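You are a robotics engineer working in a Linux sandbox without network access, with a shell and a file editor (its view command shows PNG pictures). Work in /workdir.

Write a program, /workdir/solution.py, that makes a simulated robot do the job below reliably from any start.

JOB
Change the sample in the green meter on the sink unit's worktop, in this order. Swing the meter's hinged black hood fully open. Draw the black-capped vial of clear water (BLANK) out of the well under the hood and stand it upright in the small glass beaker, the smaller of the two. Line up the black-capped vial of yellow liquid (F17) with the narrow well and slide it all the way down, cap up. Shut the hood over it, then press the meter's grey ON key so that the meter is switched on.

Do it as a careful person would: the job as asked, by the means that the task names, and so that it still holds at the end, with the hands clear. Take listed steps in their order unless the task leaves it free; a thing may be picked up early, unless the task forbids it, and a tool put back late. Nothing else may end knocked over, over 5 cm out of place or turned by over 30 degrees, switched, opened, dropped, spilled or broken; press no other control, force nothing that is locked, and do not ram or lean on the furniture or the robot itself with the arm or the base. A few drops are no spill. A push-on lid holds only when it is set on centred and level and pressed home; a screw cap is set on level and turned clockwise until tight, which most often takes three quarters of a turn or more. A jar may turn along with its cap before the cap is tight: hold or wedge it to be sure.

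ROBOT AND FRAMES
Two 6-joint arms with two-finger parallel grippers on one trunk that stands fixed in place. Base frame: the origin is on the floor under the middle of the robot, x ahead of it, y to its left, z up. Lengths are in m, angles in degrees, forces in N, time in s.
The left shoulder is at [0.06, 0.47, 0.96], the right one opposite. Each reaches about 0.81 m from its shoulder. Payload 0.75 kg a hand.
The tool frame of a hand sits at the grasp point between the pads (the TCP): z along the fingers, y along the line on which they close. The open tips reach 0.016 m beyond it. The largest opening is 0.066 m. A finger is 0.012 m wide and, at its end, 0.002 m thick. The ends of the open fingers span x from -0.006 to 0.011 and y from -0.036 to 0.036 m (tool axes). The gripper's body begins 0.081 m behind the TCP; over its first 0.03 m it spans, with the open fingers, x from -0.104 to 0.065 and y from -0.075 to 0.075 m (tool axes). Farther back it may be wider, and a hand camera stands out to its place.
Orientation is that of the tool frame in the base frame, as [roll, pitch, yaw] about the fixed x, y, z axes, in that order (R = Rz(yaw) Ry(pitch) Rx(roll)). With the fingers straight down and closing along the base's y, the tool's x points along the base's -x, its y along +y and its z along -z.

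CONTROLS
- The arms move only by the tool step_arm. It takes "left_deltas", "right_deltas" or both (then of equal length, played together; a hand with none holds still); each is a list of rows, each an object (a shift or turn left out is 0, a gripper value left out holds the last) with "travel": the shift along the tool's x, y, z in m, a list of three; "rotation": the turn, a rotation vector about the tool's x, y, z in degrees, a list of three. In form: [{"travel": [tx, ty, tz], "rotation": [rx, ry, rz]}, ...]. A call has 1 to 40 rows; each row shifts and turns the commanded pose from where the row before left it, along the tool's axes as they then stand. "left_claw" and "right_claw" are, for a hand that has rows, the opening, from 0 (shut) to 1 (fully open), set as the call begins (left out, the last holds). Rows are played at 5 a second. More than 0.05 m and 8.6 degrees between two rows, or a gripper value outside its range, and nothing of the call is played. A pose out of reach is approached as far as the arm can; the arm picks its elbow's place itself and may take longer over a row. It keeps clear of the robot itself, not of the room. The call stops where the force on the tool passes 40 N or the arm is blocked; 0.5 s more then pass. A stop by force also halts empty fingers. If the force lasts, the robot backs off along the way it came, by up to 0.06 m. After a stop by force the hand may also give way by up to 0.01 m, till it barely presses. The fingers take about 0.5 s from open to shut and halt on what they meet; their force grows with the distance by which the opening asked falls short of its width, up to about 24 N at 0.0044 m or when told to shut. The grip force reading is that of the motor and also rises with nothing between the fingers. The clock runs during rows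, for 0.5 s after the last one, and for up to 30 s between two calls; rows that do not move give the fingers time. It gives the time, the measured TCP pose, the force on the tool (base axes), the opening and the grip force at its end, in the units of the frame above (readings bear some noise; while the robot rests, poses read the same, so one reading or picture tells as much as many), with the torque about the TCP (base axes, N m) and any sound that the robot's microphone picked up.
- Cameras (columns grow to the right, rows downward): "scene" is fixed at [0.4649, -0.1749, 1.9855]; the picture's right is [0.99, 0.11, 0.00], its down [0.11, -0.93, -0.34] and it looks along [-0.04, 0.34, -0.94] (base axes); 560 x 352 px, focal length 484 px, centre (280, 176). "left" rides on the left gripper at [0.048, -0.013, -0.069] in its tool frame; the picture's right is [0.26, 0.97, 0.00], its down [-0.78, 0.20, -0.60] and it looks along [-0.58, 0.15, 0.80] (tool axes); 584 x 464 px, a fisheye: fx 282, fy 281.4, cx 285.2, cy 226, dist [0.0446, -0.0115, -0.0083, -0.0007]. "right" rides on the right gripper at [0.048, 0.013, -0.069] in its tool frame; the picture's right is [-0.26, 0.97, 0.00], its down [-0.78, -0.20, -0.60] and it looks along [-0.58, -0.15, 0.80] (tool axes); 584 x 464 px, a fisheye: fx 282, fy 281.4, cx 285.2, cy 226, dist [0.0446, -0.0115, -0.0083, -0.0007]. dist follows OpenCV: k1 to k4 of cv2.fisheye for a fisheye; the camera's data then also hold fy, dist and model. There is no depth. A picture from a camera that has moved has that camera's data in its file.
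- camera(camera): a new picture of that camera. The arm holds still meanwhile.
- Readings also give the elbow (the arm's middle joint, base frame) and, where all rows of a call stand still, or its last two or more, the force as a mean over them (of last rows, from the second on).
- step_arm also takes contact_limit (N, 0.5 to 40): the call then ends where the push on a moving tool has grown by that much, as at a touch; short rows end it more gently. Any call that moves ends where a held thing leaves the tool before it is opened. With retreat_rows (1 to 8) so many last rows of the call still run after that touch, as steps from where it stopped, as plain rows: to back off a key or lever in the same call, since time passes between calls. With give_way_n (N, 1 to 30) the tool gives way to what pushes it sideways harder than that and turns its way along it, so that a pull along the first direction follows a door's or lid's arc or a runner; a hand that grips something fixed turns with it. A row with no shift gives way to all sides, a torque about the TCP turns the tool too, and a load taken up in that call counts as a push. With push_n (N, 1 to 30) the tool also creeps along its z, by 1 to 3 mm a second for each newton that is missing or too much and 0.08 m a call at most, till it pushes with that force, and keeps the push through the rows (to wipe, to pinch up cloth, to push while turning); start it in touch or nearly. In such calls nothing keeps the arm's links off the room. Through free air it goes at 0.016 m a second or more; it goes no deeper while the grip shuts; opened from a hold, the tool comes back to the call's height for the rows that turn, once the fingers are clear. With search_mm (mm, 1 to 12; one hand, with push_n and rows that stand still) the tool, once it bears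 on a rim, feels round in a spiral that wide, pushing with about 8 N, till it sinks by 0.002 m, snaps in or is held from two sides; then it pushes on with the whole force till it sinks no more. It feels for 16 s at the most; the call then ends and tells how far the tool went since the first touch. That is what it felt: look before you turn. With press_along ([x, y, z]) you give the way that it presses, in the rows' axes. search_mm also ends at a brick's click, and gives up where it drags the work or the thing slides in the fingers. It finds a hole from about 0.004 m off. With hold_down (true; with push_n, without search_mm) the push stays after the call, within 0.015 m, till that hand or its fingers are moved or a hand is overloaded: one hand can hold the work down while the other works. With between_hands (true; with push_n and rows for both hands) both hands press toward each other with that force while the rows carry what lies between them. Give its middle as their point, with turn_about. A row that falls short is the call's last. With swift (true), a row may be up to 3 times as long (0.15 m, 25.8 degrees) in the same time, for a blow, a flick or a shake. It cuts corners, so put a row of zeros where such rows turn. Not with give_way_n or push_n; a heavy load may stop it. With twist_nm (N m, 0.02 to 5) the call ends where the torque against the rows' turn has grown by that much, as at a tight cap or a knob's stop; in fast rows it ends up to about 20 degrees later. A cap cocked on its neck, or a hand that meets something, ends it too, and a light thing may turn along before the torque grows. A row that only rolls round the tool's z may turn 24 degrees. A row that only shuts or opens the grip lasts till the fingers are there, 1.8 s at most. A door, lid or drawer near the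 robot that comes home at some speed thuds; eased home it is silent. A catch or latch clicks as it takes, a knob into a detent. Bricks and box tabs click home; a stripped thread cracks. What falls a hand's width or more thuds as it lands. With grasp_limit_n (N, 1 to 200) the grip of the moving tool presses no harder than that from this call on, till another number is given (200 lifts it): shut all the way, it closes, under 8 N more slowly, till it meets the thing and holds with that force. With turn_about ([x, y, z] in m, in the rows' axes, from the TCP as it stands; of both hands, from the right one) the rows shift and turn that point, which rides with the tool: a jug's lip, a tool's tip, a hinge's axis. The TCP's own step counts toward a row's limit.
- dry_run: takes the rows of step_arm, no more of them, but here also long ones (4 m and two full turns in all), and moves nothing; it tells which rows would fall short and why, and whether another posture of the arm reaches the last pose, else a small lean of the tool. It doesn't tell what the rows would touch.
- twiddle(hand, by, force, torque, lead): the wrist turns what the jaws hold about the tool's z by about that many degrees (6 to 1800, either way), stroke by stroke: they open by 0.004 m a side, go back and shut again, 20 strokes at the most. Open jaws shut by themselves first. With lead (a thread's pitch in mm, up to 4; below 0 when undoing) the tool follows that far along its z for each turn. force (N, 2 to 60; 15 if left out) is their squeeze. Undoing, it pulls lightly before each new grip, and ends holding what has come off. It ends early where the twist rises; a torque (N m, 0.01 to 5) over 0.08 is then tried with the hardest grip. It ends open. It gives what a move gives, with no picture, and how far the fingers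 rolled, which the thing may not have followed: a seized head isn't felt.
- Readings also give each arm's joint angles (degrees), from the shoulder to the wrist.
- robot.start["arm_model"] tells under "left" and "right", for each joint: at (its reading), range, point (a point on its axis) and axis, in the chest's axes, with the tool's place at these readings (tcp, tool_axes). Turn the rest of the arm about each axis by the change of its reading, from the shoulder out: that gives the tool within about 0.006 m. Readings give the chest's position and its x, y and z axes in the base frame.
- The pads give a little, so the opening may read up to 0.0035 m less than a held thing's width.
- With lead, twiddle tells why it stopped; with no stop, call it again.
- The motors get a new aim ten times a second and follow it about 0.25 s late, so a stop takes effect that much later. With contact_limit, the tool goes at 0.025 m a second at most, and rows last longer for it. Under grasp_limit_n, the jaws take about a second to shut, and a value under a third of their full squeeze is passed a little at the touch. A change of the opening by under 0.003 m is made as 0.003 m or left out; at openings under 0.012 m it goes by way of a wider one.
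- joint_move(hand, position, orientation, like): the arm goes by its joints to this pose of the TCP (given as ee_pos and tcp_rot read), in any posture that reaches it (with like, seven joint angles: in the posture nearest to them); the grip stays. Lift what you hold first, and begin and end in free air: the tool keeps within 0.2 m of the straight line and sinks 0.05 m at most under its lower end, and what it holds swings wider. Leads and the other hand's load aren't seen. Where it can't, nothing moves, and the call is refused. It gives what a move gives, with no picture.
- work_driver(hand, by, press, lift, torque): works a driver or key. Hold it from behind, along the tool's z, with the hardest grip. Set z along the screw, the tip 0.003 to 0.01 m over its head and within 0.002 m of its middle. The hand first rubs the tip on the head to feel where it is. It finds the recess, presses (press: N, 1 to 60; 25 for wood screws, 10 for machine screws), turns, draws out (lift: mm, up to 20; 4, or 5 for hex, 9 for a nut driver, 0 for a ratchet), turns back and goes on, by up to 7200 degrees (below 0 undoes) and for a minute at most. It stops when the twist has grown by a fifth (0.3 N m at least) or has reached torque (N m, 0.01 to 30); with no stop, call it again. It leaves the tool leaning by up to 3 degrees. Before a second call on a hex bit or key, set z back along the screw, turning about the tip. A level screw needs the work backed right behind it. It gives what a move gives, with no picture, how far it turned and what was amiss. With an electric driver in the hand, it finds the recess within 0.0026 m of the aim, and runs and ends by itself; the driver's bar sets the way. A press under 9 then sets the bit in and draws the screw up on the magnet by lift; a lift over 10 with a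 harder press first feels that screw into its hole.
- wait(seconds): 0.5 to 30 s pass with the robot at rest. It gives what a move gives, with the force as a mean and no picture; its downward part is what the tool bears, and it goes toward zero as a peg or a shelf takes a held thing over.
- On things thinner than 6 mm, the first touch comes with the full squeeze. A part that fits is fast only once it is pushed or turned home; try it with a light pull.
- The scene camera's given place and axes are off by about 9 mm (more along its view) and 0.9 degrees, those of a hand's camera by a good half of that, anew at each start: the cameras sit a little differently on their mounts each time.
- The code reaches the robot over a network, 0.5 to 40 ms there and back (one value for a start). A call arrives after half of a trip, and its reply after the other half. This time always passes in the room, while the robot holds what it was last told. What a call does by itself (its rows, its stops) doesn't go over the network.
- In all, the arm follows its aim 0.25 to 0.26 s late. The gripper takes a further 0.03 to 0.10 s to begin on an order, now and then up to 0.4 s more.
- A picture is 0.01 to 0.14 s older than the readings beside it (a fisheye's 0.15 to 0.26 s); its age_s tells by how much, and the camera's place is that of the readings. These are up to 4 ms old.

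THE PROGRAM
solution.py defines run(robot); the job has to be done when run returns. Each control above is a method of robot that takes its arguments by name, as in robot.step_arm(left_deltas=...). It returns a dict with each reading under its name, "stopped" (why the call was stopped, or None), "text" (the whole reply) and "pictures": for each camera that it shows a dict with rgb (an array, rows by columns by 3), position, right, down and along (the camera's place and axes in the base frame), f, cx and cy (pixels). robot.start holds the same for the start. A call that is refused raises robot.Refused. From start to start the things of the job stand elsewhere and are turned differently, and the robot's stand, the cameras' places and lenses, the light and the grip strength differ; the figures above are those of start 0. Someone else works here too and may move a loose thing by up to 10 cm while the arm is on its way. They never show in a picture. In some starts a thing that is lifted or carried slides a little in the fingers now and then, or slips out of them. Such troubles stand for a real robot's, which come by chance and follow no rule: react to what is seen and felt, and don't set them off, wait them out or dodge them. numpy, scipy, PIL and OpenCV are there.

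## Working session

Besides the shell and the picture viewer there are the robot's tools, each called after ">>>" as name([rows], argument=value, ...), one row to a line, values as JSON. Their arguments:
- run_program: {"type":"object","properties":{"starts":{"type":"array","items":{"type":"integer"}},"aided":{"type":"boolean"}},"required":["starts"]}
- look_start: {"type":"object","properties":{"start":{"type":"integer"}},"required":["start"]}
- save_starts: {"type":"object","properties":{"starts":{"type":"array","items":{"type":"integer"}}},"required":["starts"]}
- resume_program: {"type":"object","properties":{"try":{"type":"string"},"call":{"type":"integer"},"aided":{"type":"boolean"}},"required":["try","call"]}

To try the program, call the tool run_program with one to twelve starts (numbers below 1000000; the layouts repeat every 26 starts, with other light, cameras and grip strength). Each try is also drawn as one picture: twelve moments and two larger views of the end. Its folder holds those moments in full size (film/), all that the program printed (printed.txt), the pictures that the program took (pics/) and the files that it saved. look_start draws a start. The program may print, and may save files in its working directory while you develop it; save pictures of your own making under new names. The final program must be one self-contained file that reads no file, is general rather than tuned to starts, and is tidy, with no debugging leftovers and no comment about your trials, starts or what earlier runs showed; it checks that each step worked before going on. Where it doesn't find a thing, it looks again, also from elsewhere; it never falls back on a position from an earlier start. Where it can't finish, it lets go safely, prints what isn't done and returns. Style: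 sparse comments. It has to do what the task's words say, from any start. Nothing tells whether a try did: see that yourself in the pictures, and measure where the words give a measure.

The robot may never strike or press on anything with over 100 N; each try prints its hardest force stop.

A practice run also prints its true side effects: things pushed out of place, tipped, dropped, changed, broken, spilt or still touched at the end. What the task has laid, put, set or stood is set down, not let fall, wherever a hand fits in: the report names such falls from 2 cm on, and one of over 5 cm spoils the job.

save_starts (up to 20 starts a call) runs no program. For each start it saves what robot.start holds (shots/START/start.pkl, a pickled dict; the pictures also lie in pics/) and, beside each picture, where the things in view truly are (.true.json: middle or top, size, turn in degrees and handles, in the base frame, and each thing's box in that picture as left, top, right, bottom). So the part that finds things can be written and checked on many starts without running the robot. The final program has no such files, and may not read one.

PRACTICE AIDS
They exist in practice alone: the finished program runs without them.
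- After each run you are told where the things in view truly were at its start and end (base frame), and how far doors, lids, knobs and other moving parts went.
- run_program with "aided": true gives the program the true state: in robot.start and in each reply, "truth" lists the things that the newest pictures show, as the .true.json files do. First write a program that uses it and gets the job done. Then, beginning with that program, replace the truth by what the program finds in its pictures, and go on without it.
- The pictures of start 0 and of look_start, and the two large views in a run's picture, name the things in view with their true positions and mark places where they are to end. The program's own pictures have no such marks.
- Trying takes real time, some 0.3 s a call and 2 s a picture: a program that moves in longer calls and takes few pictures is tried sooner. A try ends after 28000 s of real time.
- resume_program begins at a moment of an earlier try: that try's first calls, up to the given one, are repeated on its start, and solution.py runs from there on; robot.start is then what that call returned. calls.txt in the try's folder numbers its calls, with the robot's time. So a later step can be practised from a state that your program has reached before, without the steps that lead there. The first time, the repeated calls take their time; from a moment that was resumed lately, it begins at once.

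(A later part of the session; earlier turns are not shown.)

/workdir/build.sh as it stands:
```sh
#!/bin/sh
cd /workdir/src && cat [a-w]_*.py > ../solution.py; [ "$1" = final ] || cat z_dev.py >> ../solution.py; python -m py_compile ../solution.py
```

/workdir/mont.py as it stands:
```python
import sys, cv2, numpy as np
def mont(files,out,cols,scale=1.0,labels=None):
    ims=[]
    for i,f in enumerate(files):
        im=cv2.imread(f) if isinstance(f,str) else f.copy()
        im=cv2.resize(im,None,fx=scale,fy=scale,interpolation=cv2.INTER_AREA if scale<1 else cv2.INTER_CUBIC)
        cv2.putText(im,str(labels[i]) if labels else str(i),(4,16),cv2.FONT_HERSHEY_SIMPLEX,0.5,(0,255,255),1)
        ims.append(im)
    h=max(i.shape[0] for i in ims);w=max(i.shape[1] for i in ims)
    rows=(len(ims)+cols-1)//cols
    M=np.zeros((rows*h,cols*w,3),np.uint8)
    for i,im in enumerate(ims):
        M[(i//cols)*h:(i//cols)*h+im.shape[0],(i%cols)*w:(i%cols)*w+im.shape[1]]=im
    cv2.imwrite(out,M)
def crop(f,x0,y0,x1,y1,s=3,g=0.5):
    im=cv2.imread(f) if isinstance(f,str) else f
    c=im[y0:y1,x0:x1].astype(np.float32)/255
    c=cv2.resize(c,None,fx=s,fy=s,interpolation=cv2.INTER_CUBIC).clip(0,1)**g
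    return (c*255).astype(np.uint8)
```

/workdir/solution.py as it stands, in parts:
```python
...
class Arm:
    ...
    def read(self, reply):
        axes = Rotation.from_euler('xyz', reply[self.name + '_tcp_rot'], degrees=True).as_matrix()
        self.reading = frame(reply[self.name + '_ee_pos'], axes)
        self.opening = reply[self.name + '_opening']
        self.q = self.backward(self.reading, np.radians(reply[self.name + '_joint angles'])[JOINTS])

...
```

>>> run_program(starts=[268853,431207,90517,512346,777013,345612,60231,998877])

```text
start 268853: the program ran to its end; ended at 183 s after 125 calls; force stops 0; side effects: none; picture: runs/028_start268853/film.png
truly, at the start (base frame, m): meter hood middle [0.447, 0.25, 0.99], turned to -0.0 degrees (shut 0.0, open 100.0); small beaker middle [0.374, 0.08, 0.946], turned -88.0 degrees; sample vial middle [0.429, 0.1, 0.945], turned 90.0 degrees; meter power key middle [0.314, 0.27, 0.963], slid to -0.0 (shut 0.0, open 0.002); meter read key middle [0.314, 0.23, 0.963], slid to -0.0 (shut 0.0, open 0.002); turbidity meter middle [0.396, 0.25, 0.936], turned 0.0 degrees; vial cap middle [0.429, 0.1, 0.977], turned 90.0 degrees; sponge middle [0.4, -0.2, 0.926]
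truly, at the end (base frame, m): meter hood middle [0.447, 0.25, 0.99], turned to -0.0 degrees (shut 0.0, open 100.0); sample vial middle [0.375, 0.076, 0.948], turned 68.0 degrees; small beaker middle [0.374, 0.08, 0.946], turned -88.0 degrees; meter power key middle [0.314, 0.271, 0.963], slid to -0.0 (shut 0.0, open 0.002); meter read key middle [0.314, 0.231, 0.963], slid to -0.0 (shut 0.0, open 0.002); turbidity meter middle [0.397, 0.251, 0.936], turned 0.0 degrees; sponge middle [0.4, -0.2, 0.926]; tap spout middle [0.75, -0.552, 1.182], turned to 0.0 degrees (shut 0.0, open 60.0); dish cloth middle [0.534, 0.703, 0.851], its own corners [[0.665, 0.579, 0.851], [0.662, 0.817, 0.853], [0.419, 0.818, 0.851], [0.422, 0.581, 0.852]], 100% lying open; jar lid middle [0.749, 0.42, 0.966], turned 90.0 degrees; vial cap middle [0.375, 0.076, 0.98], turned 68.0 degrees; dry yeast jar middle [0.749, 0.42, 0.94], turned 90.0 degrees
truly, parts that move: meter hood turns from 0 (shut) to 100 (open) degrees: -0 at the start, -0 to 100 on the way, -0 at the end; meter power key slides from 0 (shut) to 2 (open) mm: -0 at the start, -0 to 2 on the way, -0 at the end; meter read key slides from 0 (shut) to 2 (open) mm: -0 at the start, -0 to -0 on the way, -0 at the end; tap spout turns from 0 (shut) to 60 (open) degrees: 0 at the start, 0 to 0 on the way, 0 at the end; top sink unit drawer slides from 0 (shut) to 475 (open) mm: 0 at the start, 0 to 0 on the way, 0 at the end; second sink unit drawer slides from 0 (shut) to 475 (open) mm: 0 at the start, 0 to 0 on the way, 0 at the end

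start 431207: the program ran to its end; ended at 235 s after 159 calls; force stops 0; side effects: none; picture: runs/028_start431207/film.png
truly, at the start (base frame, m): meter hood middle [0.437, 0.15, 0.99], turned to -0.0 degrees (shut 0.0, open 100.0); small beaker middle [0.32, -0.168, 0.946], turned -93.0 degrees; sample vial middle [0.419, 0.0, 0.945], turned 90.0 degrees; meter power key middle [0.304, 0.17, 0.963], slid to -0.0 (shut 0.0, open 0.002); meter read key middle [0.304, 0.13, 0.963], slid to -0.0 (shut 0.0, open 0.002); turbidity meter middle [0.386, 0.15, 0.936], turned 0.0 degrees; sponge middle [0.4, -0.3, 0.926]; vial cap middle [0.419, 0.0, 0.977], turned 90.0 degrees; waste jug middle [0.579, -0.2, 0.982], turned 100.0 degrees
truly, at the end (base frame, m): meter hood middle [0.437, 0.151, 0.99], turned to -0.0 degrees (shut 0.0, open 100.0); small beaker middle [0.32, -0.168, 0.946], turned -93.0 degrees; meter power key middle [0.304, 0.171, 0.963], slid to -0.0 (shut 0.0, open 0.002); sponge middle [0.4, -0.3, 0.926]; vial cap middle [0.321, -0.167, 0.98], turned 82.0 degrees; dish cloth middle [0.534, 0.603, 0.851], its own corners [[0.665, 0.479, 0.851], [0.662, 0.717, 0.853], [0.419, 0.718, 0.851], [0.422, 0.481, 0.852]], 100% lying open; turbidity meter middle [0.386, 0.151, 0.936], turned 0.0 degrees; waste jug middle [0.579, -0.2, 0.982], turned 100.0 degrees; meter read key middle [0.304, 0.131, 0.963], slid to -0.0 (shut 0.0, open 0.002); tap spout middle [0.75, -0.652, 1.182], turned to 0.0 degrees (shut 0.0, open 60.0); jar lid middle [0.739, 0.32, 0.966], turned 90.0 degrees
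truly, parts that move: meter hood turns from 0 (shut) to 100 (open) degrees: -0 at the start, -0 to 100 on the way, -0 at the end; meter power key slides from 0 (shut) to 2 (open) mm: -0 at the start, -0 to 2 on the way, -0 at the end; meter read key slides from 0 (shut) to 2 (open) mm: -0 at the start, -0 to -0 on the way, -0 at the end; tap spout turns from 0 (shut) to 60 (open) degrees: 0 at the start, 0 to 0 on the way, 0 at the end; top sink unit drawer slides from 0 (shut) to 475 (open) mm: 0 at the start, 0 to 0 on the way, 0 at the end; second sink unit drawer slides from 0 (shut) to 475 (open) mm: 0 at the start, 0 to 0 on the way, 0 at the end

start 90517: the program ran to its end; ended at 239 s after 159 calls; force stops 0; side effects: none; picture: runs/028_start90517/film.png
truly, at the start (base frame, m): meter hood middle [0.518, 0.109, 0.99], turned to -0.0 degrees (shut 0.0, open 100.0); small beaker middle [0.422, -0.158, 0.946], turned 26.0 degrees; sample vial middle [0.5, -0.041, 0.945], turned 90.0 degrees; meter power key middle [0.385, 0.129, 0.963], slid to -0.0 (shut 0.0, open 0.002); meter read key middle [0.385, 0.089, 0.963], slid to -0.0 (shut 0.0, open 0.002); turbidity meter middle [0.467, 0.109, 0.936], turned 0.0 degrees; vial cap middle [0.5, -0.041, 0.977], turned 90.0 degrees; sponge middle [0.4, -0.3, 0.926]
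truly, at the end (base frame, m): meter hood middle [0.518, 0.109, 0.99], turned to -0.0 degrees (shut 0.0, open 100.0); sample vial middle [0.425, -0.155, 0.948], turned 62.0 degrees; small beaker middle [0.422, -0.158, 0.946], turned 25.0 degrees; meter power key middle [0.385, 0.129, 0.963], slid to -0.0 (shut 0.0, open 0.002); sponge middle [0.4, -0.3, 0.926]; vial cap middle [0.425, -0.155, 0.98], turned 62.0 degrees; dish cloth middle [0.534, 0.603, 0.851], its own corners [[0.665, 0.479, 0.851], [0.662, 0.717, 0.853], [0.419, 0.718, 0.851], [0.422, 0.481, 0.852]], 100% lying open; meter read key middle [0.385, 0.089, 0.963], slid to -0.0 (shut 0.0, open 0.002); waste jug middle [0.66, -0.242, 0.982], turned 100.0 degrees; turbidity meter middle [0.468, 0.109, 0.936], turned 0.0 degrees; tap spout middle [0.75, -0.652, 1.182], turned to 0.0 degrees (shut 0.0, open 60.0)
truly, parts that move: meter hood turns from 0 (shut) to 100 (open) degrees: -0 at the start, -0 to 100 on the way, -0 at the end; meter power key slides from 0 (shut) to 2 (open) mm: -0 at the start, -0 to 2 on the way, -0 at the end; meter read key slides from 0 (shut) to 2 (open) mm: -0 at the start, -0 to -0 on the way, -0 at the end; tap spout turns from 0 (shut) to 60 (open) degrees: 0 at the start, 0 to 0 on the way, 0 at the end; top sink unit drawer slides from 0 (shut) to 475 (open) mm: 0 at the start, 0 to 0 on the way, 0 at the end; second sink unit drawer slides from 0 (shut) to 475 (open) mm: 0 at the start, 0 to 0 on the way, 0 at the end

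start 512346: the program ran to its end; ended at 235 s after 159 calls; force stops 0; side effects: none; picture: runs/028_start512346/film.png
truly, at the start (base frame, m): meter hood middle [0.518, 0.158, 0.99], turned to -0.0 degrees (shut 0.0, open 100.0); small beaker middle [0.577, -0.046, 0.946], turned 156.0 degrees; sample vial middle [0.5, 0.008, 0.945], turned 90.0 degrees; meter well top [0.52, 0.158, 0.922], turned 0.0 degrees; meter power key middle [0.385, 0.178, 0.963], slid to -0.0 (shut 0.0, open 0.002); meter read key middle [0.385, 0.138, 0.963], slid to -0.0 (shut 0.0, open 0.002); turbidity meter middle [0.467, 0.158, 0.936], turned 0.0 degrees; vial cap middle [0.5, 0.008, 0.977], turned 90.0 degrees; sponge middle [0.4, -0.2, 0.926]
truly, at the end (base frame, m): meter hood middle [0.517, 0.158, 0.99], turned to -0.0 degrees (shut 0.0, open 100.0); sample vial middle [0.579, -0.043, 0.948], turned 69.0 degrees; small beaker middle [0.577, -0.046, 0.946], turned 156.0 degrees; meter power key middle [0.385, 0.178, 0.963], slid to -0.0 (shut 0.0, open 0.002); sponge middle [0.4, -0.2, 0.926]; meter read key middle [0.385, 0.138, 0.963], slid to -0.0 (shut 0.0, open 0.002); turbidity meter middle [0.467, 0.158, 0.936], turned 0.0 degrees; tap spout middle [0.75, -0.552, 1.182], turned to 0.0 degrees (shut 0.0, open 60.0); waste jug middle [0.66, -0.193, 0.982], turned 100.0 degrees
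truly, parts that move: meter hood turns from 0 (shut) to 100 (open) degrees: -0 at the start, -0 to 100 on the way, -0 at the end; meter power key slides from 0 (shut) to 2 (open) mm: -0 at the start, -0 to 2 on the way, -0 at the end; meter read key slides from 0 (shut) to 2 (open) mm: -0 at the start, -0 to -0 on the way, -0 at the end; tap spout turns from 0 (shut) to 60 (open) degrees: 0 at the start, 0 to 0 on the way, 0 at the end; top sink unit drawer slides from 0 (shut) to 475 (open) mm: 0 at the start, 0 to 0 on the way, 0 at the end; second sink unit drawer slides from 0 (shut) to 475 (open) mm: 0 at the start, 0 to 0 on the way, 0 at the end

start 777013: the program ran to its end; ended at 252 s after 167 calls; force stops 0; side effects: none; picture: runs/028_start777013/film.png
truly, at the start (base frame, m): meter hood middle [0.518, 0.088, 0.99], turned to -0.0 degrees (shut 0.0, open 100.0); small beaker middle [0.392, -0.089, 0.946], turned 76.0 degrees; sample vial middle [0.5, -0.062, 0.945], turned 90.0 degrees; meter power key middle [0.385, 0.108, 0.963], slid to -0.0 (shut 0.0, open 0.002); meter read key middle [0.385, 0.068, 0.963], slid to -0.0 (shut 0.0, open 0.002); turbidity meter middle [0.467, 0.088, 0.936], turned 0.0 degrees; vial cap middle [0.5, -0.062, 0.977], turned 90.0 degrees; sponge middle [0.4, -0.25, 0.926]; top sink unit drawer middle [0.525, 0.128, 0.787], slid to 0.0 (shut 0.0, open 0.475)
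truly, at the end (base frame, m): meter hood middle [0.517, 0.088, 0.99], turned to 0.0 degrees (shut 0.0, open 100.0); sample vial middle [0.393, -0.091, 0.948], turned 71.0 degrees; small beaker middle [0.392, -0.089, 0.946], turned 76.0 degrees; meter power key middle [0.385, 0.108, 0.963], slid to -0.0 (shut 0.0, open 0.002); sponge middle [0.4, -0.25, 0.926]; waste jug middle [0.66, -0.263, 0.982], turned 100.0 degrees; vial cap middle [0.393, -0.091, 0.98], turned 71.0 degrees; tap spout middle [0.75, -0.602, 1.182], turned to 0.0 degrees (shut 0.0, open 60.0); meter read key middle [0.385, 0.068, 0.963], slid to -0.0 (shut 0.0, open 0.002)
truly, parts that move: meter hood turns from 0 (shut) to 100 (open) degrees: -0 at the start, -0 to 100 on the way, 0 at the end; meter power key slides from 0 (shut) to 2 (open) mm: -0 at the start, -0 to 2 on the way, -0 at the end; meter read key slides from 0 (shut) to 2 (open) mm: -0 at the start, -0 to -0 on the way, -0 at the end; top sink unit drawer slides from 0 (shut) to 475 (open) mm: 0 at the start, 0 to 0 on the way, 0 at the end; tap spout turns from 0 (shut) to 60 (open) degrees: 0 at the start, 0 to 0 on the way, 0 at the end; second sink unit drawer slides from 0 (shut) to 475 (open) mm: 0 at the start, 0 to 0 on the way, 0 at the end

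start 345612: the program ran to its end; ended at 181 s after 125 calls; force stops 0; side effects: none; picture: runs/028_start345612/film.png
truly, at the start (base frame, m): meter hood middle [0.518, 0.209, 0.99], turned to -0.0 degrees (shut 0.0, open 100.0); small beaker middle [0.37, -0.058, 0.946], turned -47.0 degrees; sample vial middle [0.5, 0.059, 0.945], turned 90.0 degrees; meter power key middle [0.385, 0.229, 0.963], slid to -0.0 (shut 0.0, open 0.002); meter read key middle [0.385, 0.189, 0.963], slid to -0.0 (shut 0.0, open 0.002); turbidity meter middle [0.467, 0.209, 0.936], turned 0.0 degrees; vial cap middle [0.5, 0.059, 0.977], turned 90.0 degrees; sponge middle [0.4, -0.15, 0.926]; top sink unit drawer middle [0.525, 0.228, 0.787], slid to 0.0 (shut 0.0, open 0.475)
truly, at the end (base frame, m): meter hood middle [0.517, 0.21, 0.99], turned to 0.0 degrees (shut 0.0, open 100.0); sample vial middle [0.373, -0.061, 0.948], turned 72.0 degrees; small beaker middle [0.37, -0.058, 0.946], turned -47.0 degrees; meter power key middle [0.385, 0.23, 0.963], slid to -0.0 (shut 0.0, open 0.002); meter read key middle [0.385, 0.19, 0.963], slid to -0.0 (shut 0.0, open 0.002); turbidity meter middle [0.467, 0.21, 0.936], turned 0.0 degrees; sponge middle [0.4, -0.15, 0.926]; tap spout middle [0.75, -0.502, 1.182], turned to 0.0 degrees (shut 0.0, open 60.0); vial cap middle [0.373, -0.061, 0.98], turned 72.0 degrees; dish cloth middle [0.534, 0.753, 0.851], its own corners [[0.665, 0.629, 0.851], [0.662, 0.867, 0.853], [0.419, 0.868, 0.851], [0.422, 0.631, 0.852]], 100% lying open
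truly, parts that move: meter hood turns from 0 (shut) to 100 (open) degrees: -0 at the start, -0 to 100 on the way, 0 at the end; meter power key slides from 0 (shut) to 2 (open) mm: -0 at the start, -0 to 2 on the way, -0 at the end; meter read key slides from 0 (shut) to 2 (open) mm: -0 at the start, -0 to -0 on the way, -0 at the end; top sink unit drawer slides from 0 (shut) to 475 (open) mm: 0 at the start, 0 to 0 on the way, 0 at the end; tap spout turns from 0 (shut) to 60 (open) degrees: 0 at the start, 0 to 0 on the way, 0 at the end; second sink unit drawer slides from 0 (shut) to 475 (open) mm: 0 at the start, 0 to 0 on the way, 0 at the end

start 60231: the program ran to its end; ended at 231 s after 160 calls; force stops 0; side effects: none; picture: runs/028_start60231/film.png
truly, at the start (base frame, m): meter hood middle [0.518, 0.251, 0.99], turned to -0.0 degrees (shut 0.0, open 100.0); small beaker middle [0.516, -0.092, 0.946], turned -70.0 degrees; sample vial middle [0.5, 0.101, 0.945], turned 90.0 degrees; meter power key middle [0.385, 0.271, 0.963], slid to -0.0 (shut 0.0, open 0.002); meter read key middle [0.385, 0.231, 0.963], slid to -0.0 (shut 0.0, open 0.002); turbidity meter middle [0.467, 0.251, 0.936], turned 0.0 degrees; vial cap middle [0.5, 0.101, 0.977], turned 90.0 degrees; sponge middle [0.4, -0.1, 0.926]
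truly, at the end (base frame, m): meter hood middle [0.518, 0.251, 0.99], turned to -0.0 degrees (shut 0.0, open 100.0); sample vial middle [0.519, -0.092, 0.948], turned 49.0 degrees; small beaker middle [0.516, -0.092, 0.946], turned -70.0 degrees; meter power key middle [0.385, 0.271, 0.963], slid to -0.0 (shut 0.0, open 0.002); meter read key middle [0.385, 0.231, 0.963], slid to -0.0 (shut 0.0, open 0.002); turbidity meter middle [0.468, 0.251, 0.936], turned 0.0 degrees; tap spout middle [0.75, -0.452, 1.182], turned to 0.0 degrees (shut 0.0, open 60.0); spray bottle trigger middle [0.566, -0.833, 1.135], turned to -0.0 degrees (shut 0.0, open 20.0); sponge middle [0.4, -0.1, 0.926]; vial cap middle [0.519, -0.092, 0.98], turned 49.0 degrees
truly, parts that move: meter hood turns from 0 (shut) to 100 (open) degrees: -0 at the start, -0 to 100 on the way, -0 at the end; meter power key slides from 0 (shut) to 2 (open) mm: -0 at the start, -0 to 2 on the way, -0 at the end; meter read key slides from 0 (shut) to 2 (open) mm: -0 at the start, -0 to -0 on the way, -0 at the end; top sink unit drawer slides from 0 (shut) to 475 (open) mm: 0 at the start, 0 to 0 on the way, 0 at the end; tap spout turns from 0 (shut) to 60 (open) degrees: 0 at the start, 0 to 0 on the way, 0 at the end; spray bottle trigger turns from 0 (shut) to 20 (open) degrees: -0 at the start, -0 to -0 on the way, -0 at the end; second sink unit drawer slides from 0 (shut) to 475 (open) mm: 0 at the start, 0 to 0 on the way, 0 at the end

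start 998877: the program ran to its end; ended at 190 s after 130 calls; force stops 0; side effects: none; picture: runs/028_start998877/film.png
truly, at the start (base frame, m): meter hood middle [0.518, 0.192, 0.99], turned to -0.0 degrees (shut 0.0, open 100.0); small beaker middle [0.571, 0.049, 0.946], turned -163.0 degrees; sample vial middle [0.5, 0.042, 0.945], turned 90.0 degrees; meter well top [0.52, 0.192, 0.922], turned 0.0 degrees; meter power key middle [0.385, 0.212, 0.963], slid to -0.0 (shut 0.0, open 0.002); meter read key middle [0.385, 0.172, 0.963], slid to -0.0 (shut 0.0, open 0.002); turbidity meter middle [0.467, 0.192, 0.936], turned 0.0 degrees; sponge middle [0.4, -0.3, 0.926]; vial cap middle [0.5, 0.042, 0.977], turned 90.0 degrees
truly, at the end (base frame, m): meter hood middle [0.518, 0.192, 0.99], turned to -0.0 degrees (shut 0.0, open 100.0); sample vial middle [0.572, 0.047, 0.948], turned 93.0 degrees; small beaker middle [0.571, 0.049, 0.946], turned -163.0 degrees; meter power key middle [0.385, 0.212, 0.963], slid to -0.0 (shut 0.0, open 0.002); sponge middle [0.4, -0.3, 0.926]; meter read key middle [0.385, 0.172, 0.963], slid to -0.0 (shut 0.0, open 0.002); turbidity meter middle [0.468, 0.192, 0.936], turned 0.0 degrees; dish cloth middle [0.534, 0.603, 0.851], its own corners [[0.665, 0.479, 0.851], [0.662, 0.717, 0.853], [0.419, 0.718, 0.851], [0.422, 0.481, 0.852]], 100% lying open; tap spout middle [0.75, -0.652, 1.182], turned to 0.0 degrees (shut 0.0, open 60.0)
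truly, parts that move: meter hood turns from 0 (shut) to 100 (open) degrees: -0 at the start, -0 to 100 on the way, -0 at the end; meter power key slides from 0 (shut) to 2 (open) mm: -0 at the start, -0 to 2 on the way, -0 at the end; meter read key slides from 0 (shut) to 2 (open) mm: -0 at the start, -0 to -0 on the way, -0 at the end; tap spout turns from 0 (shut) to 60 (open) degrees: 0 at the start, 0 to 0 on the way, 0 at the end; top sink unit drawer slides from 0 (shut) to 475 (open) mm: 0 at the start, 0 to 0 on the way, 0 at the end; second sink unit drawer slides from 0 (shut) to 475 (open) mm: 0 at the start, 0 to 0 on the way, 0 at the end
```

```bash
cd /workdir && python st.py 028; grep -H -E "^(rss|cpu)" runs/028_*/notes.txt; cat runs/028_*/printed.txt | head; python ends.py 028; cat st.py ends.py
```

```text
028_start268853 l30B(z69.3,0.1,a0.6) l25F(z66.8,0.6,a0.3) | lead 2 press 1 | F 6  
028_start345612 l40B(z68.9,0.3,a0.6) l40F(z68.7,0.3,a1.3) | lead 2 press 1 | F 3  
028_start431207 l30B(z71.0,0.2,a0.4) r30B(z68.4,0.4,a0.8) l35F(z69.1,0.3,a0.6) | lead 2 press 1 | F 6  
028_start512346 l30B(z67.6,0.1,a0.2) r50B(z68.7,0.1,a0.1) l45F(z70.4,0.1,a0.6) | lead 2 press 1 | F 4  
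028_start60231 l35B(z67.6,0.7,a0.8) r35B(z67.6,0.5,a1.0) l35F(z68.7,0.2,a0.5) | lead 2 press 1 | F 4  {"['heard: thud']"}
028_start777013 l45B(z68.0,0.2,a1.0) r35F(z69.8,0.4,a0.5) l35F(z69.2,0.7,a1.7) | lead 2 press 1 | F 3  {"['heard: thud']"}
028_start90517 l35B(z67.9,0.7,a1.1) r35B(z67.7,0.2,a0.5) l50F(z67.7,0.6,a1.6) | lead 2 press 1 | F 10  
028_start998877 l45B(z69.5,0.1,a0.1) l40F(z69.9,0.2,a0.3) | lead 2 press 1 | F 4  
runs/028_start268853/notes.txt:cpu 11.267949685000001
runs/028_start268853/notes.txt:rss 182
runs/028_start345612/notes.txt:cpu 11.920576871
runs/028_start345612/notes.txt:rss 184
runs/028_start431207/notes.txt:cpu 23.452457456
runs/028_start431207/notes.txt:rss 185
runs/028_start512346/notes.txt:cpu 22.427952906
runs/028_start512346/notes.txt:rss 186
runs/028_start60231/notes.txt:cpu 21.7372698
runs/028_start60231/notes.txt:rss 190
runs/028_start777013/notes.txt:cpu 18.758365732999998
runs/028_start777013/notes.txt:rss 185
runs/028_start90517/notes.txt:cpu 25.326388185
runs/028_start90517/notes.txt:rss 190
runs/028_start998877/notes.txt:cpu 13.545694535
runs/028_start998877/notes.txt:rss 187
import sys,re,glob,numpy as np
for d in sorted(sum((glob.glob(f'runs/{p}*') for p in sys.argv[1:]),[])):
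    L=open(d+'/notes.txt').read().split('\n'); out=[]; cur=None
    for l in L:
        m=re.match(r' *> pick \((\w)\w+, (\d+), the (\w)',l)
        if m: cur=[m[1]+m[2]+m[3],[]]; out.append(cur)
        m=re.match(r' *in_hand \[(.*)\] (.*)',l)
        if m and cur: cur[1].append([*map(float,m[1].split()),float(m[2])])
    s=' '.join('%s(z%.1f,%.1f,a%.1f)'%(n,v[0][2],np.ptp(np.array(v)[:,2]),np.ptp(np.array(v)[:,3])) if v else n+'(-)' for n,v in out)
    ex=[re.sub(r'\(.*','',l.strip()[3:]) for l in L if l.strip().startswith('!!')]
    tx={l.strip()[5:] for l in L if 'TEXT' in l}-{"['heard: click']"}
    print(d[5:],s,'| lead',sum('> lead_hood' in l for l in L),'press',sum('> press_key' in l for l in L),'| F',sum('-> False' in l and 'display' not in l or 'track False' in l for l in L),ex or '',tx or '')
import sys,glob,cv2
from mont import mont
ims=[];names=[]
for d in sorted(sum((glob.glob(f'runs/{p}*') for p in sys.argv[1:]),[])):
    im=cv2.imread(d+'/film.png'); ims.append(im[600:1000,0:640]); names.append(d[5:])
mont(ims,'v/e.png',3,0.68,names)
```

View /workdir/v/e.png

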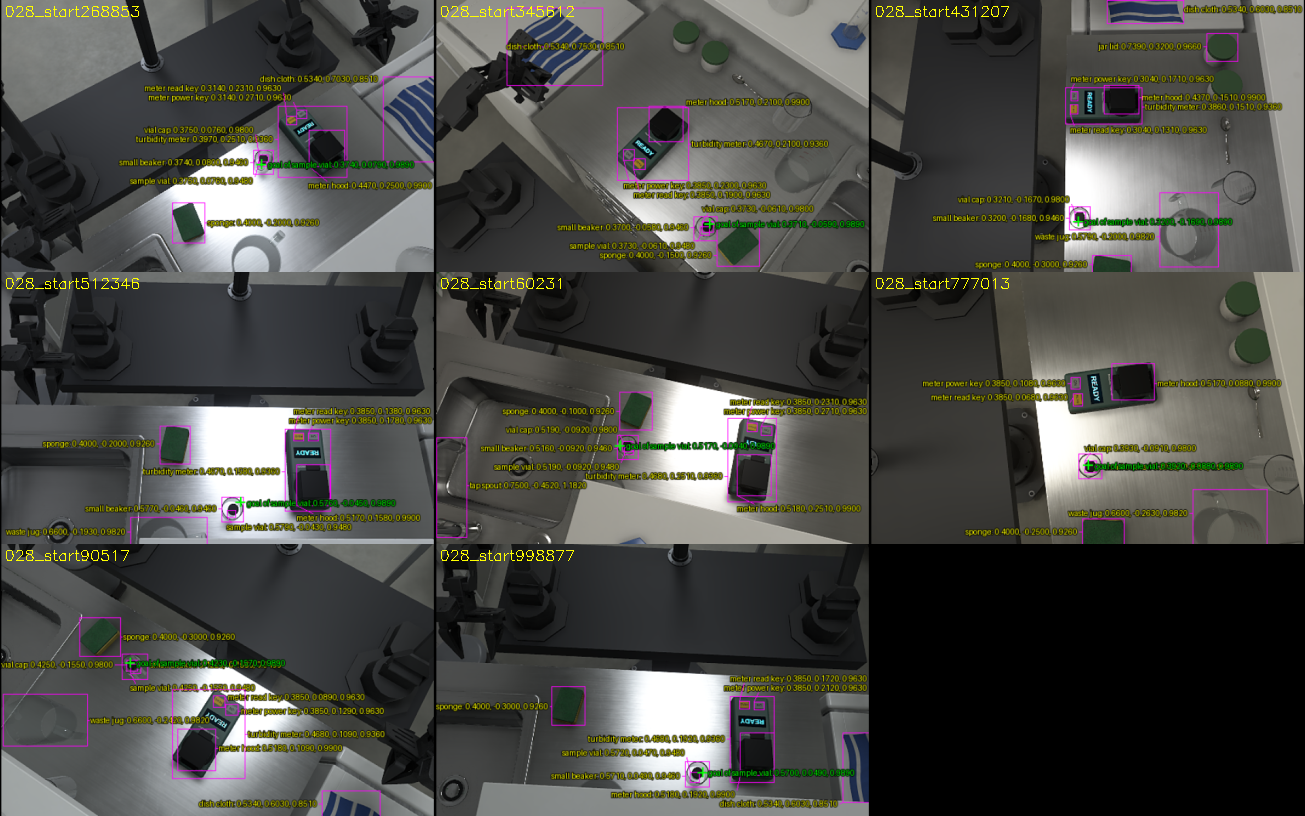

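```bash
cd /workdir && for d in runs/028_start60231 runs/028_start777013; do echo == $d; grep -n -B8 -A6 thud $d/notes.txt | cut -c1-220; done; grep -l thud runs/02[0-8]*/notes.txt | wc -l; ls -d runs/02[0-8]* | wc -l
```

```text
== runs/028_start60231
429-    track True meter [471.79 251.04 910.31  -0.16] hood 99.5 dq [-0.17  0.17 -0.4   0.48 -0.72  4.24] rest [-0.12  0.23  0.25 -0.01 -0.14  0.03]
430-    mv l 4 [ 602.6  250.7 1070.6] miss [-0.35 -0.63 -0.38 -0.27  0.14  0.08] F [-16.1, 9.4, -4.1] op 0.0504 
431-    pic 58 left
432-      fit pic58 [0, 0, 0, 0, 0, 88, 39] [0, 0, 0, 0, 0, 88, 39] 1.00 sur 0 x [-0.25 -0.09  0.23 -1.33 -0.25 -0.61  4.03] err [0.4  0.08 0.15 1.83 3.76 2.42 4.28]
433-    track True meter [471.62 251.04 910.35  -0.15] hood 99.5 dq [-0.16  0.13 -0.36  0.48 -0.73  4.26] rest [-0.32  0.19  0.39 -0.07 -0.14  0.  ]
434-    mv l 3 [ 609.4  250.7 1060.9] miss [-0.08 -0.19 -0.54  0.09 -0.03 -0.02] F [-16.0, 8.1, -2.5] op 0.0504 
435-    grip (0, 6, 3) 0.0358 7.4
436-    mv l 29 [ 474.9  251.  1018.9] miss [ 0.49 -0.53  1.61 -0.3  -0.16  0.16] F [13.4, -11.4, 2.4] op 0.0359 
437:      TEXT ['heard: thud']
438-    mv l 12 [ 470.9  251.  1008.7] miss [ 1.58 -0.55  3.62  0.02 -0.68 -0.57] F [1.8, -0.8, 8.5] op 0.0359 
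439-    grip (0.05,) 0.0499 0.0
440-    mv l 3 [ 469.1  250.1 1024.4] miss [ 0.05 -0.74 -1.62  0.37  0.22  0.06] F [0.5, 0.9, -9.7] op 0.0499 
441-    mv l 2 [ 453.9  249.4 1035.6] miss [ 0.25  0.51 -1.26 -0.03  0.21 -0.09] F [10.5, -8.1, -1.2] op 0.0499 
442-  hood_plan -> (left, (0, 50, 50))
443-  > view_meter (left) {'hood': True} #145
== runs/028_start777013
410-    mv l 3 [ 608.9   87.2 1058. ] miss [ 0.6  -0.87  0.64 -0.04 -0.13  0.1 ] F [-20.9, 19.1, -5.5] op 0.0504 
411-    mv l 1 [ 608.9   87.2 1058. ] miss [ 1.01 -0.36  1.05 -0.04 -0.04  0.  ] F [6.8, -8.2, -2.9] op 0.0504 
412-    mv l 1 [ 608.9   87.2 1058. ] miss [ 1.03  0.35  1.55  0.01 -0.03  0.19] F [19.4, -18.6, 2.9] op 0.0504 
413-    mv l 1 [ 608.9   87.2 1058. ] miss [ 0.2  -0.48  1.84 -0.09 -0.23  0.21] F [19.6, -19.0, 3.5] op 0.0504 
414-    mv l 1 [ 608.9   87.2 1058. ] miss [-0.51  0.38 -2.12  0.05 -0.01  0.15] F [21.2, -22.9, 3.6] op 0.0504 
415-    mv l 1 [ 608.9   87.2 1058. ] miss [-0.41  0.18 -2.12  0.05 -0.01  0.16] F [-16.3, 17.4, -5.8] op 0.0504 
416-    grip (0, 6, 3) 0.0358 5.8
417-    mv l 30 [ 474.8   87.7 1018.1] miss [ 0.4   0.04  0.16  0.05 -0.04  0.07] F [15.0, -18.5, 0.5] op 0.036 
418:      TEXT ['heard: thud']
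419-    mv l 11 [ 471.    87.7 1008.2] miss [ 0.86 -0.02  3.09 -0.04 -0.36 -0.02] F [3.6, -4.8, 9.6] op 0.036 
420-    grip (0.05,) 0.0499 0.0
421-    mv l 3 [ 469.4   87.5 1028. ] miss [ 0.28 -2.14 -1.03  0.2   0.12  0.18] F [1.1, 0.7, -8.5] op 0.0499 
422-    mv l 2 [ 454.4   85.3 1039.9] miss [ 0.42  0.43 -0.19  0.05  0.09  0.09] F [12.4, -17.2, 0.5] op 0.0499 
423-  hood_plan -> (left, (0, 50, 60))
424-  > view_meter (left) {'hood': True} #152
5
40
```

```bash
cd /workdir && cp solution.py old/sol_028_dev.py && ./build.sh final && awk 'length>120{print FILENAME": "FNR": "length}' src/[a-w]_*.py; python - <<'E'
import ast,re,collections
s=open('/workdir/solution.py').read(); t=ast.parse(s)
names=set()
for n in ast.walk(t):
    if isinstance(n,(ast.FunctionDef,ast.ClassDef)): names.add(n.name)
    if isinstance(n,ast.Name) and isinstance(n.ctx,ast.Store): names.add(n.id)
    if isinstance(n,ast.Attribute) and isinstance(n.ctx,ast.Store): names.add(n.attr)
    if isinstance(n,ast.arg): names.add(n.arg)
loads=collections.Counter()
for n in ast.walk(t):
    if isinstance(n,ast.Name) and isinstance(n.ctx,ast.Load): loads[n.id]+=1
    if isinstance(n,ast.Attribute) and isinstance(n.ctx,ast.Load): loads[n.attr]+=1
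print([n for n in names if not loads[n]])
for f in ast.walk(t):
    if isinstance(f,ast.FunctionDef):
        L={n.id for n in ast.walk(f) if isinstance(n,ast.Name) and isinstance(n.ctx,ast.Load)}
        S={n.id for n in ast.walk(f) if isinstance(n,ast.Name) and isinstance(n.ctx,ast.Store)}|{a.arg for a in f.args.args}
        u=S-L-{'_','self'}
        if u: print(f.name,u)
print(len(s.split('\n')), s.count('"""')//2, len(re.findall(r'^\s*#',s,re.M)))
E
./build.sh; cat faults.py fault.sh; cat nt.sh
```

```text
src/d_arm.py: 95: 126
src/e_bench.py: 61: 121
src/f_job.py: 43: 123
src/f_job.py: 66: 122
src/f_job.py: 114: 121
src/f_job.py: 146: 125
src/f_job.py: 161: 123
src/f_job.py: 292: 123
['__init__', '_', 'run', 'error']
1445 60 19


_DONE = set()
def _once(key):
    if key in _DONE: return False
    _DONE.add(key); note('FAULT', key); return True
def _before(cls, name, f):
    g = getattr(cls, name)
    def h(self, *a, **k):
        f(self, *a); return g(self, *a, **k)
    setattr(cls, name, h)
def _shove(j, d): j.belief.x[[0, 1, 3]] += d
if 'move' in FAULT:
    def _pick(j, arm, tilt, vial):
        if vial is j.sample and _once('sample'): vial.pose = shifted(vial.pose, [-0.05, 0.03, 0])
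    def _put(j, arm, vial, goal):
        if goal[0] == 'beaker' and _once('beaker'): j.beaker.pose = shifted(j.beaker.pose, [-0.02, 0.06, 0])
        if goal[0] == 'well' and _once('well'): _shove(j, [-0.03, 0.04, 0.1])
    _before(Job, 'pick', _pick); _before(Job, 'put', _put)
    _before(Job, 'lead_hood', lambda j, *a: _once('hood') and _shove(j, [-0.03, 0.06, -0.15]))
    _before(Job, 'press_key', lambda j, *a: _once('key') and _shove(j, [-0.04, -0.03, 0]))
if 'slip' in FAULT or 'drop' in FAULT:
    _f0 = Arm.follow
    def _follow(s, goals, free=True, **k):
        j = _S['job']; v = j.vial_in('hand')
        if 'slip' in FAULT and v and not free and _once('slip' + v.name):
            _f0(s, goals[:2], False); s.grip(0.034); s.grip(0, 20); return 'slipped'
        if 'drop' in FAULT and v and free and v.name[4] == FAULT[-1] and _once('drop' + v.name):
            _f0(s, s.line(shifted(s.pose, [-0.045, 0.012, 0]), 0.1) if FAULT[-1] == 'B' else goals[:max(1, len(goals) // 4)], False); s.grip(0.034); s.grip(0, 20); return 'slipped'
        return _f0(s, goals, free, **k)
    Arm.follow = _follow
if 'stuck' in FAULT:
    def _put(j, arm, vial, goal):
        if goal[0] == 'well': raise Trouble('injected')
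    _before(Job, 'put', _put)
#!/bin/sh
cd /workdir && ./build.sh && echo "FAULT = '$1'" >> solution.py && cat faults.py >> solution.py && python -m py_compile solution.py && echo built $1
#!/bin/sh
# nt.sh run [pattern to drop]
grep -v "^ *true\|^ *fit\|^ *pic${2:+\|$2}" /workdir/runs/$1/notes.txt | sed 's/ dq .*//' | cut -c1-${3:-170}
```

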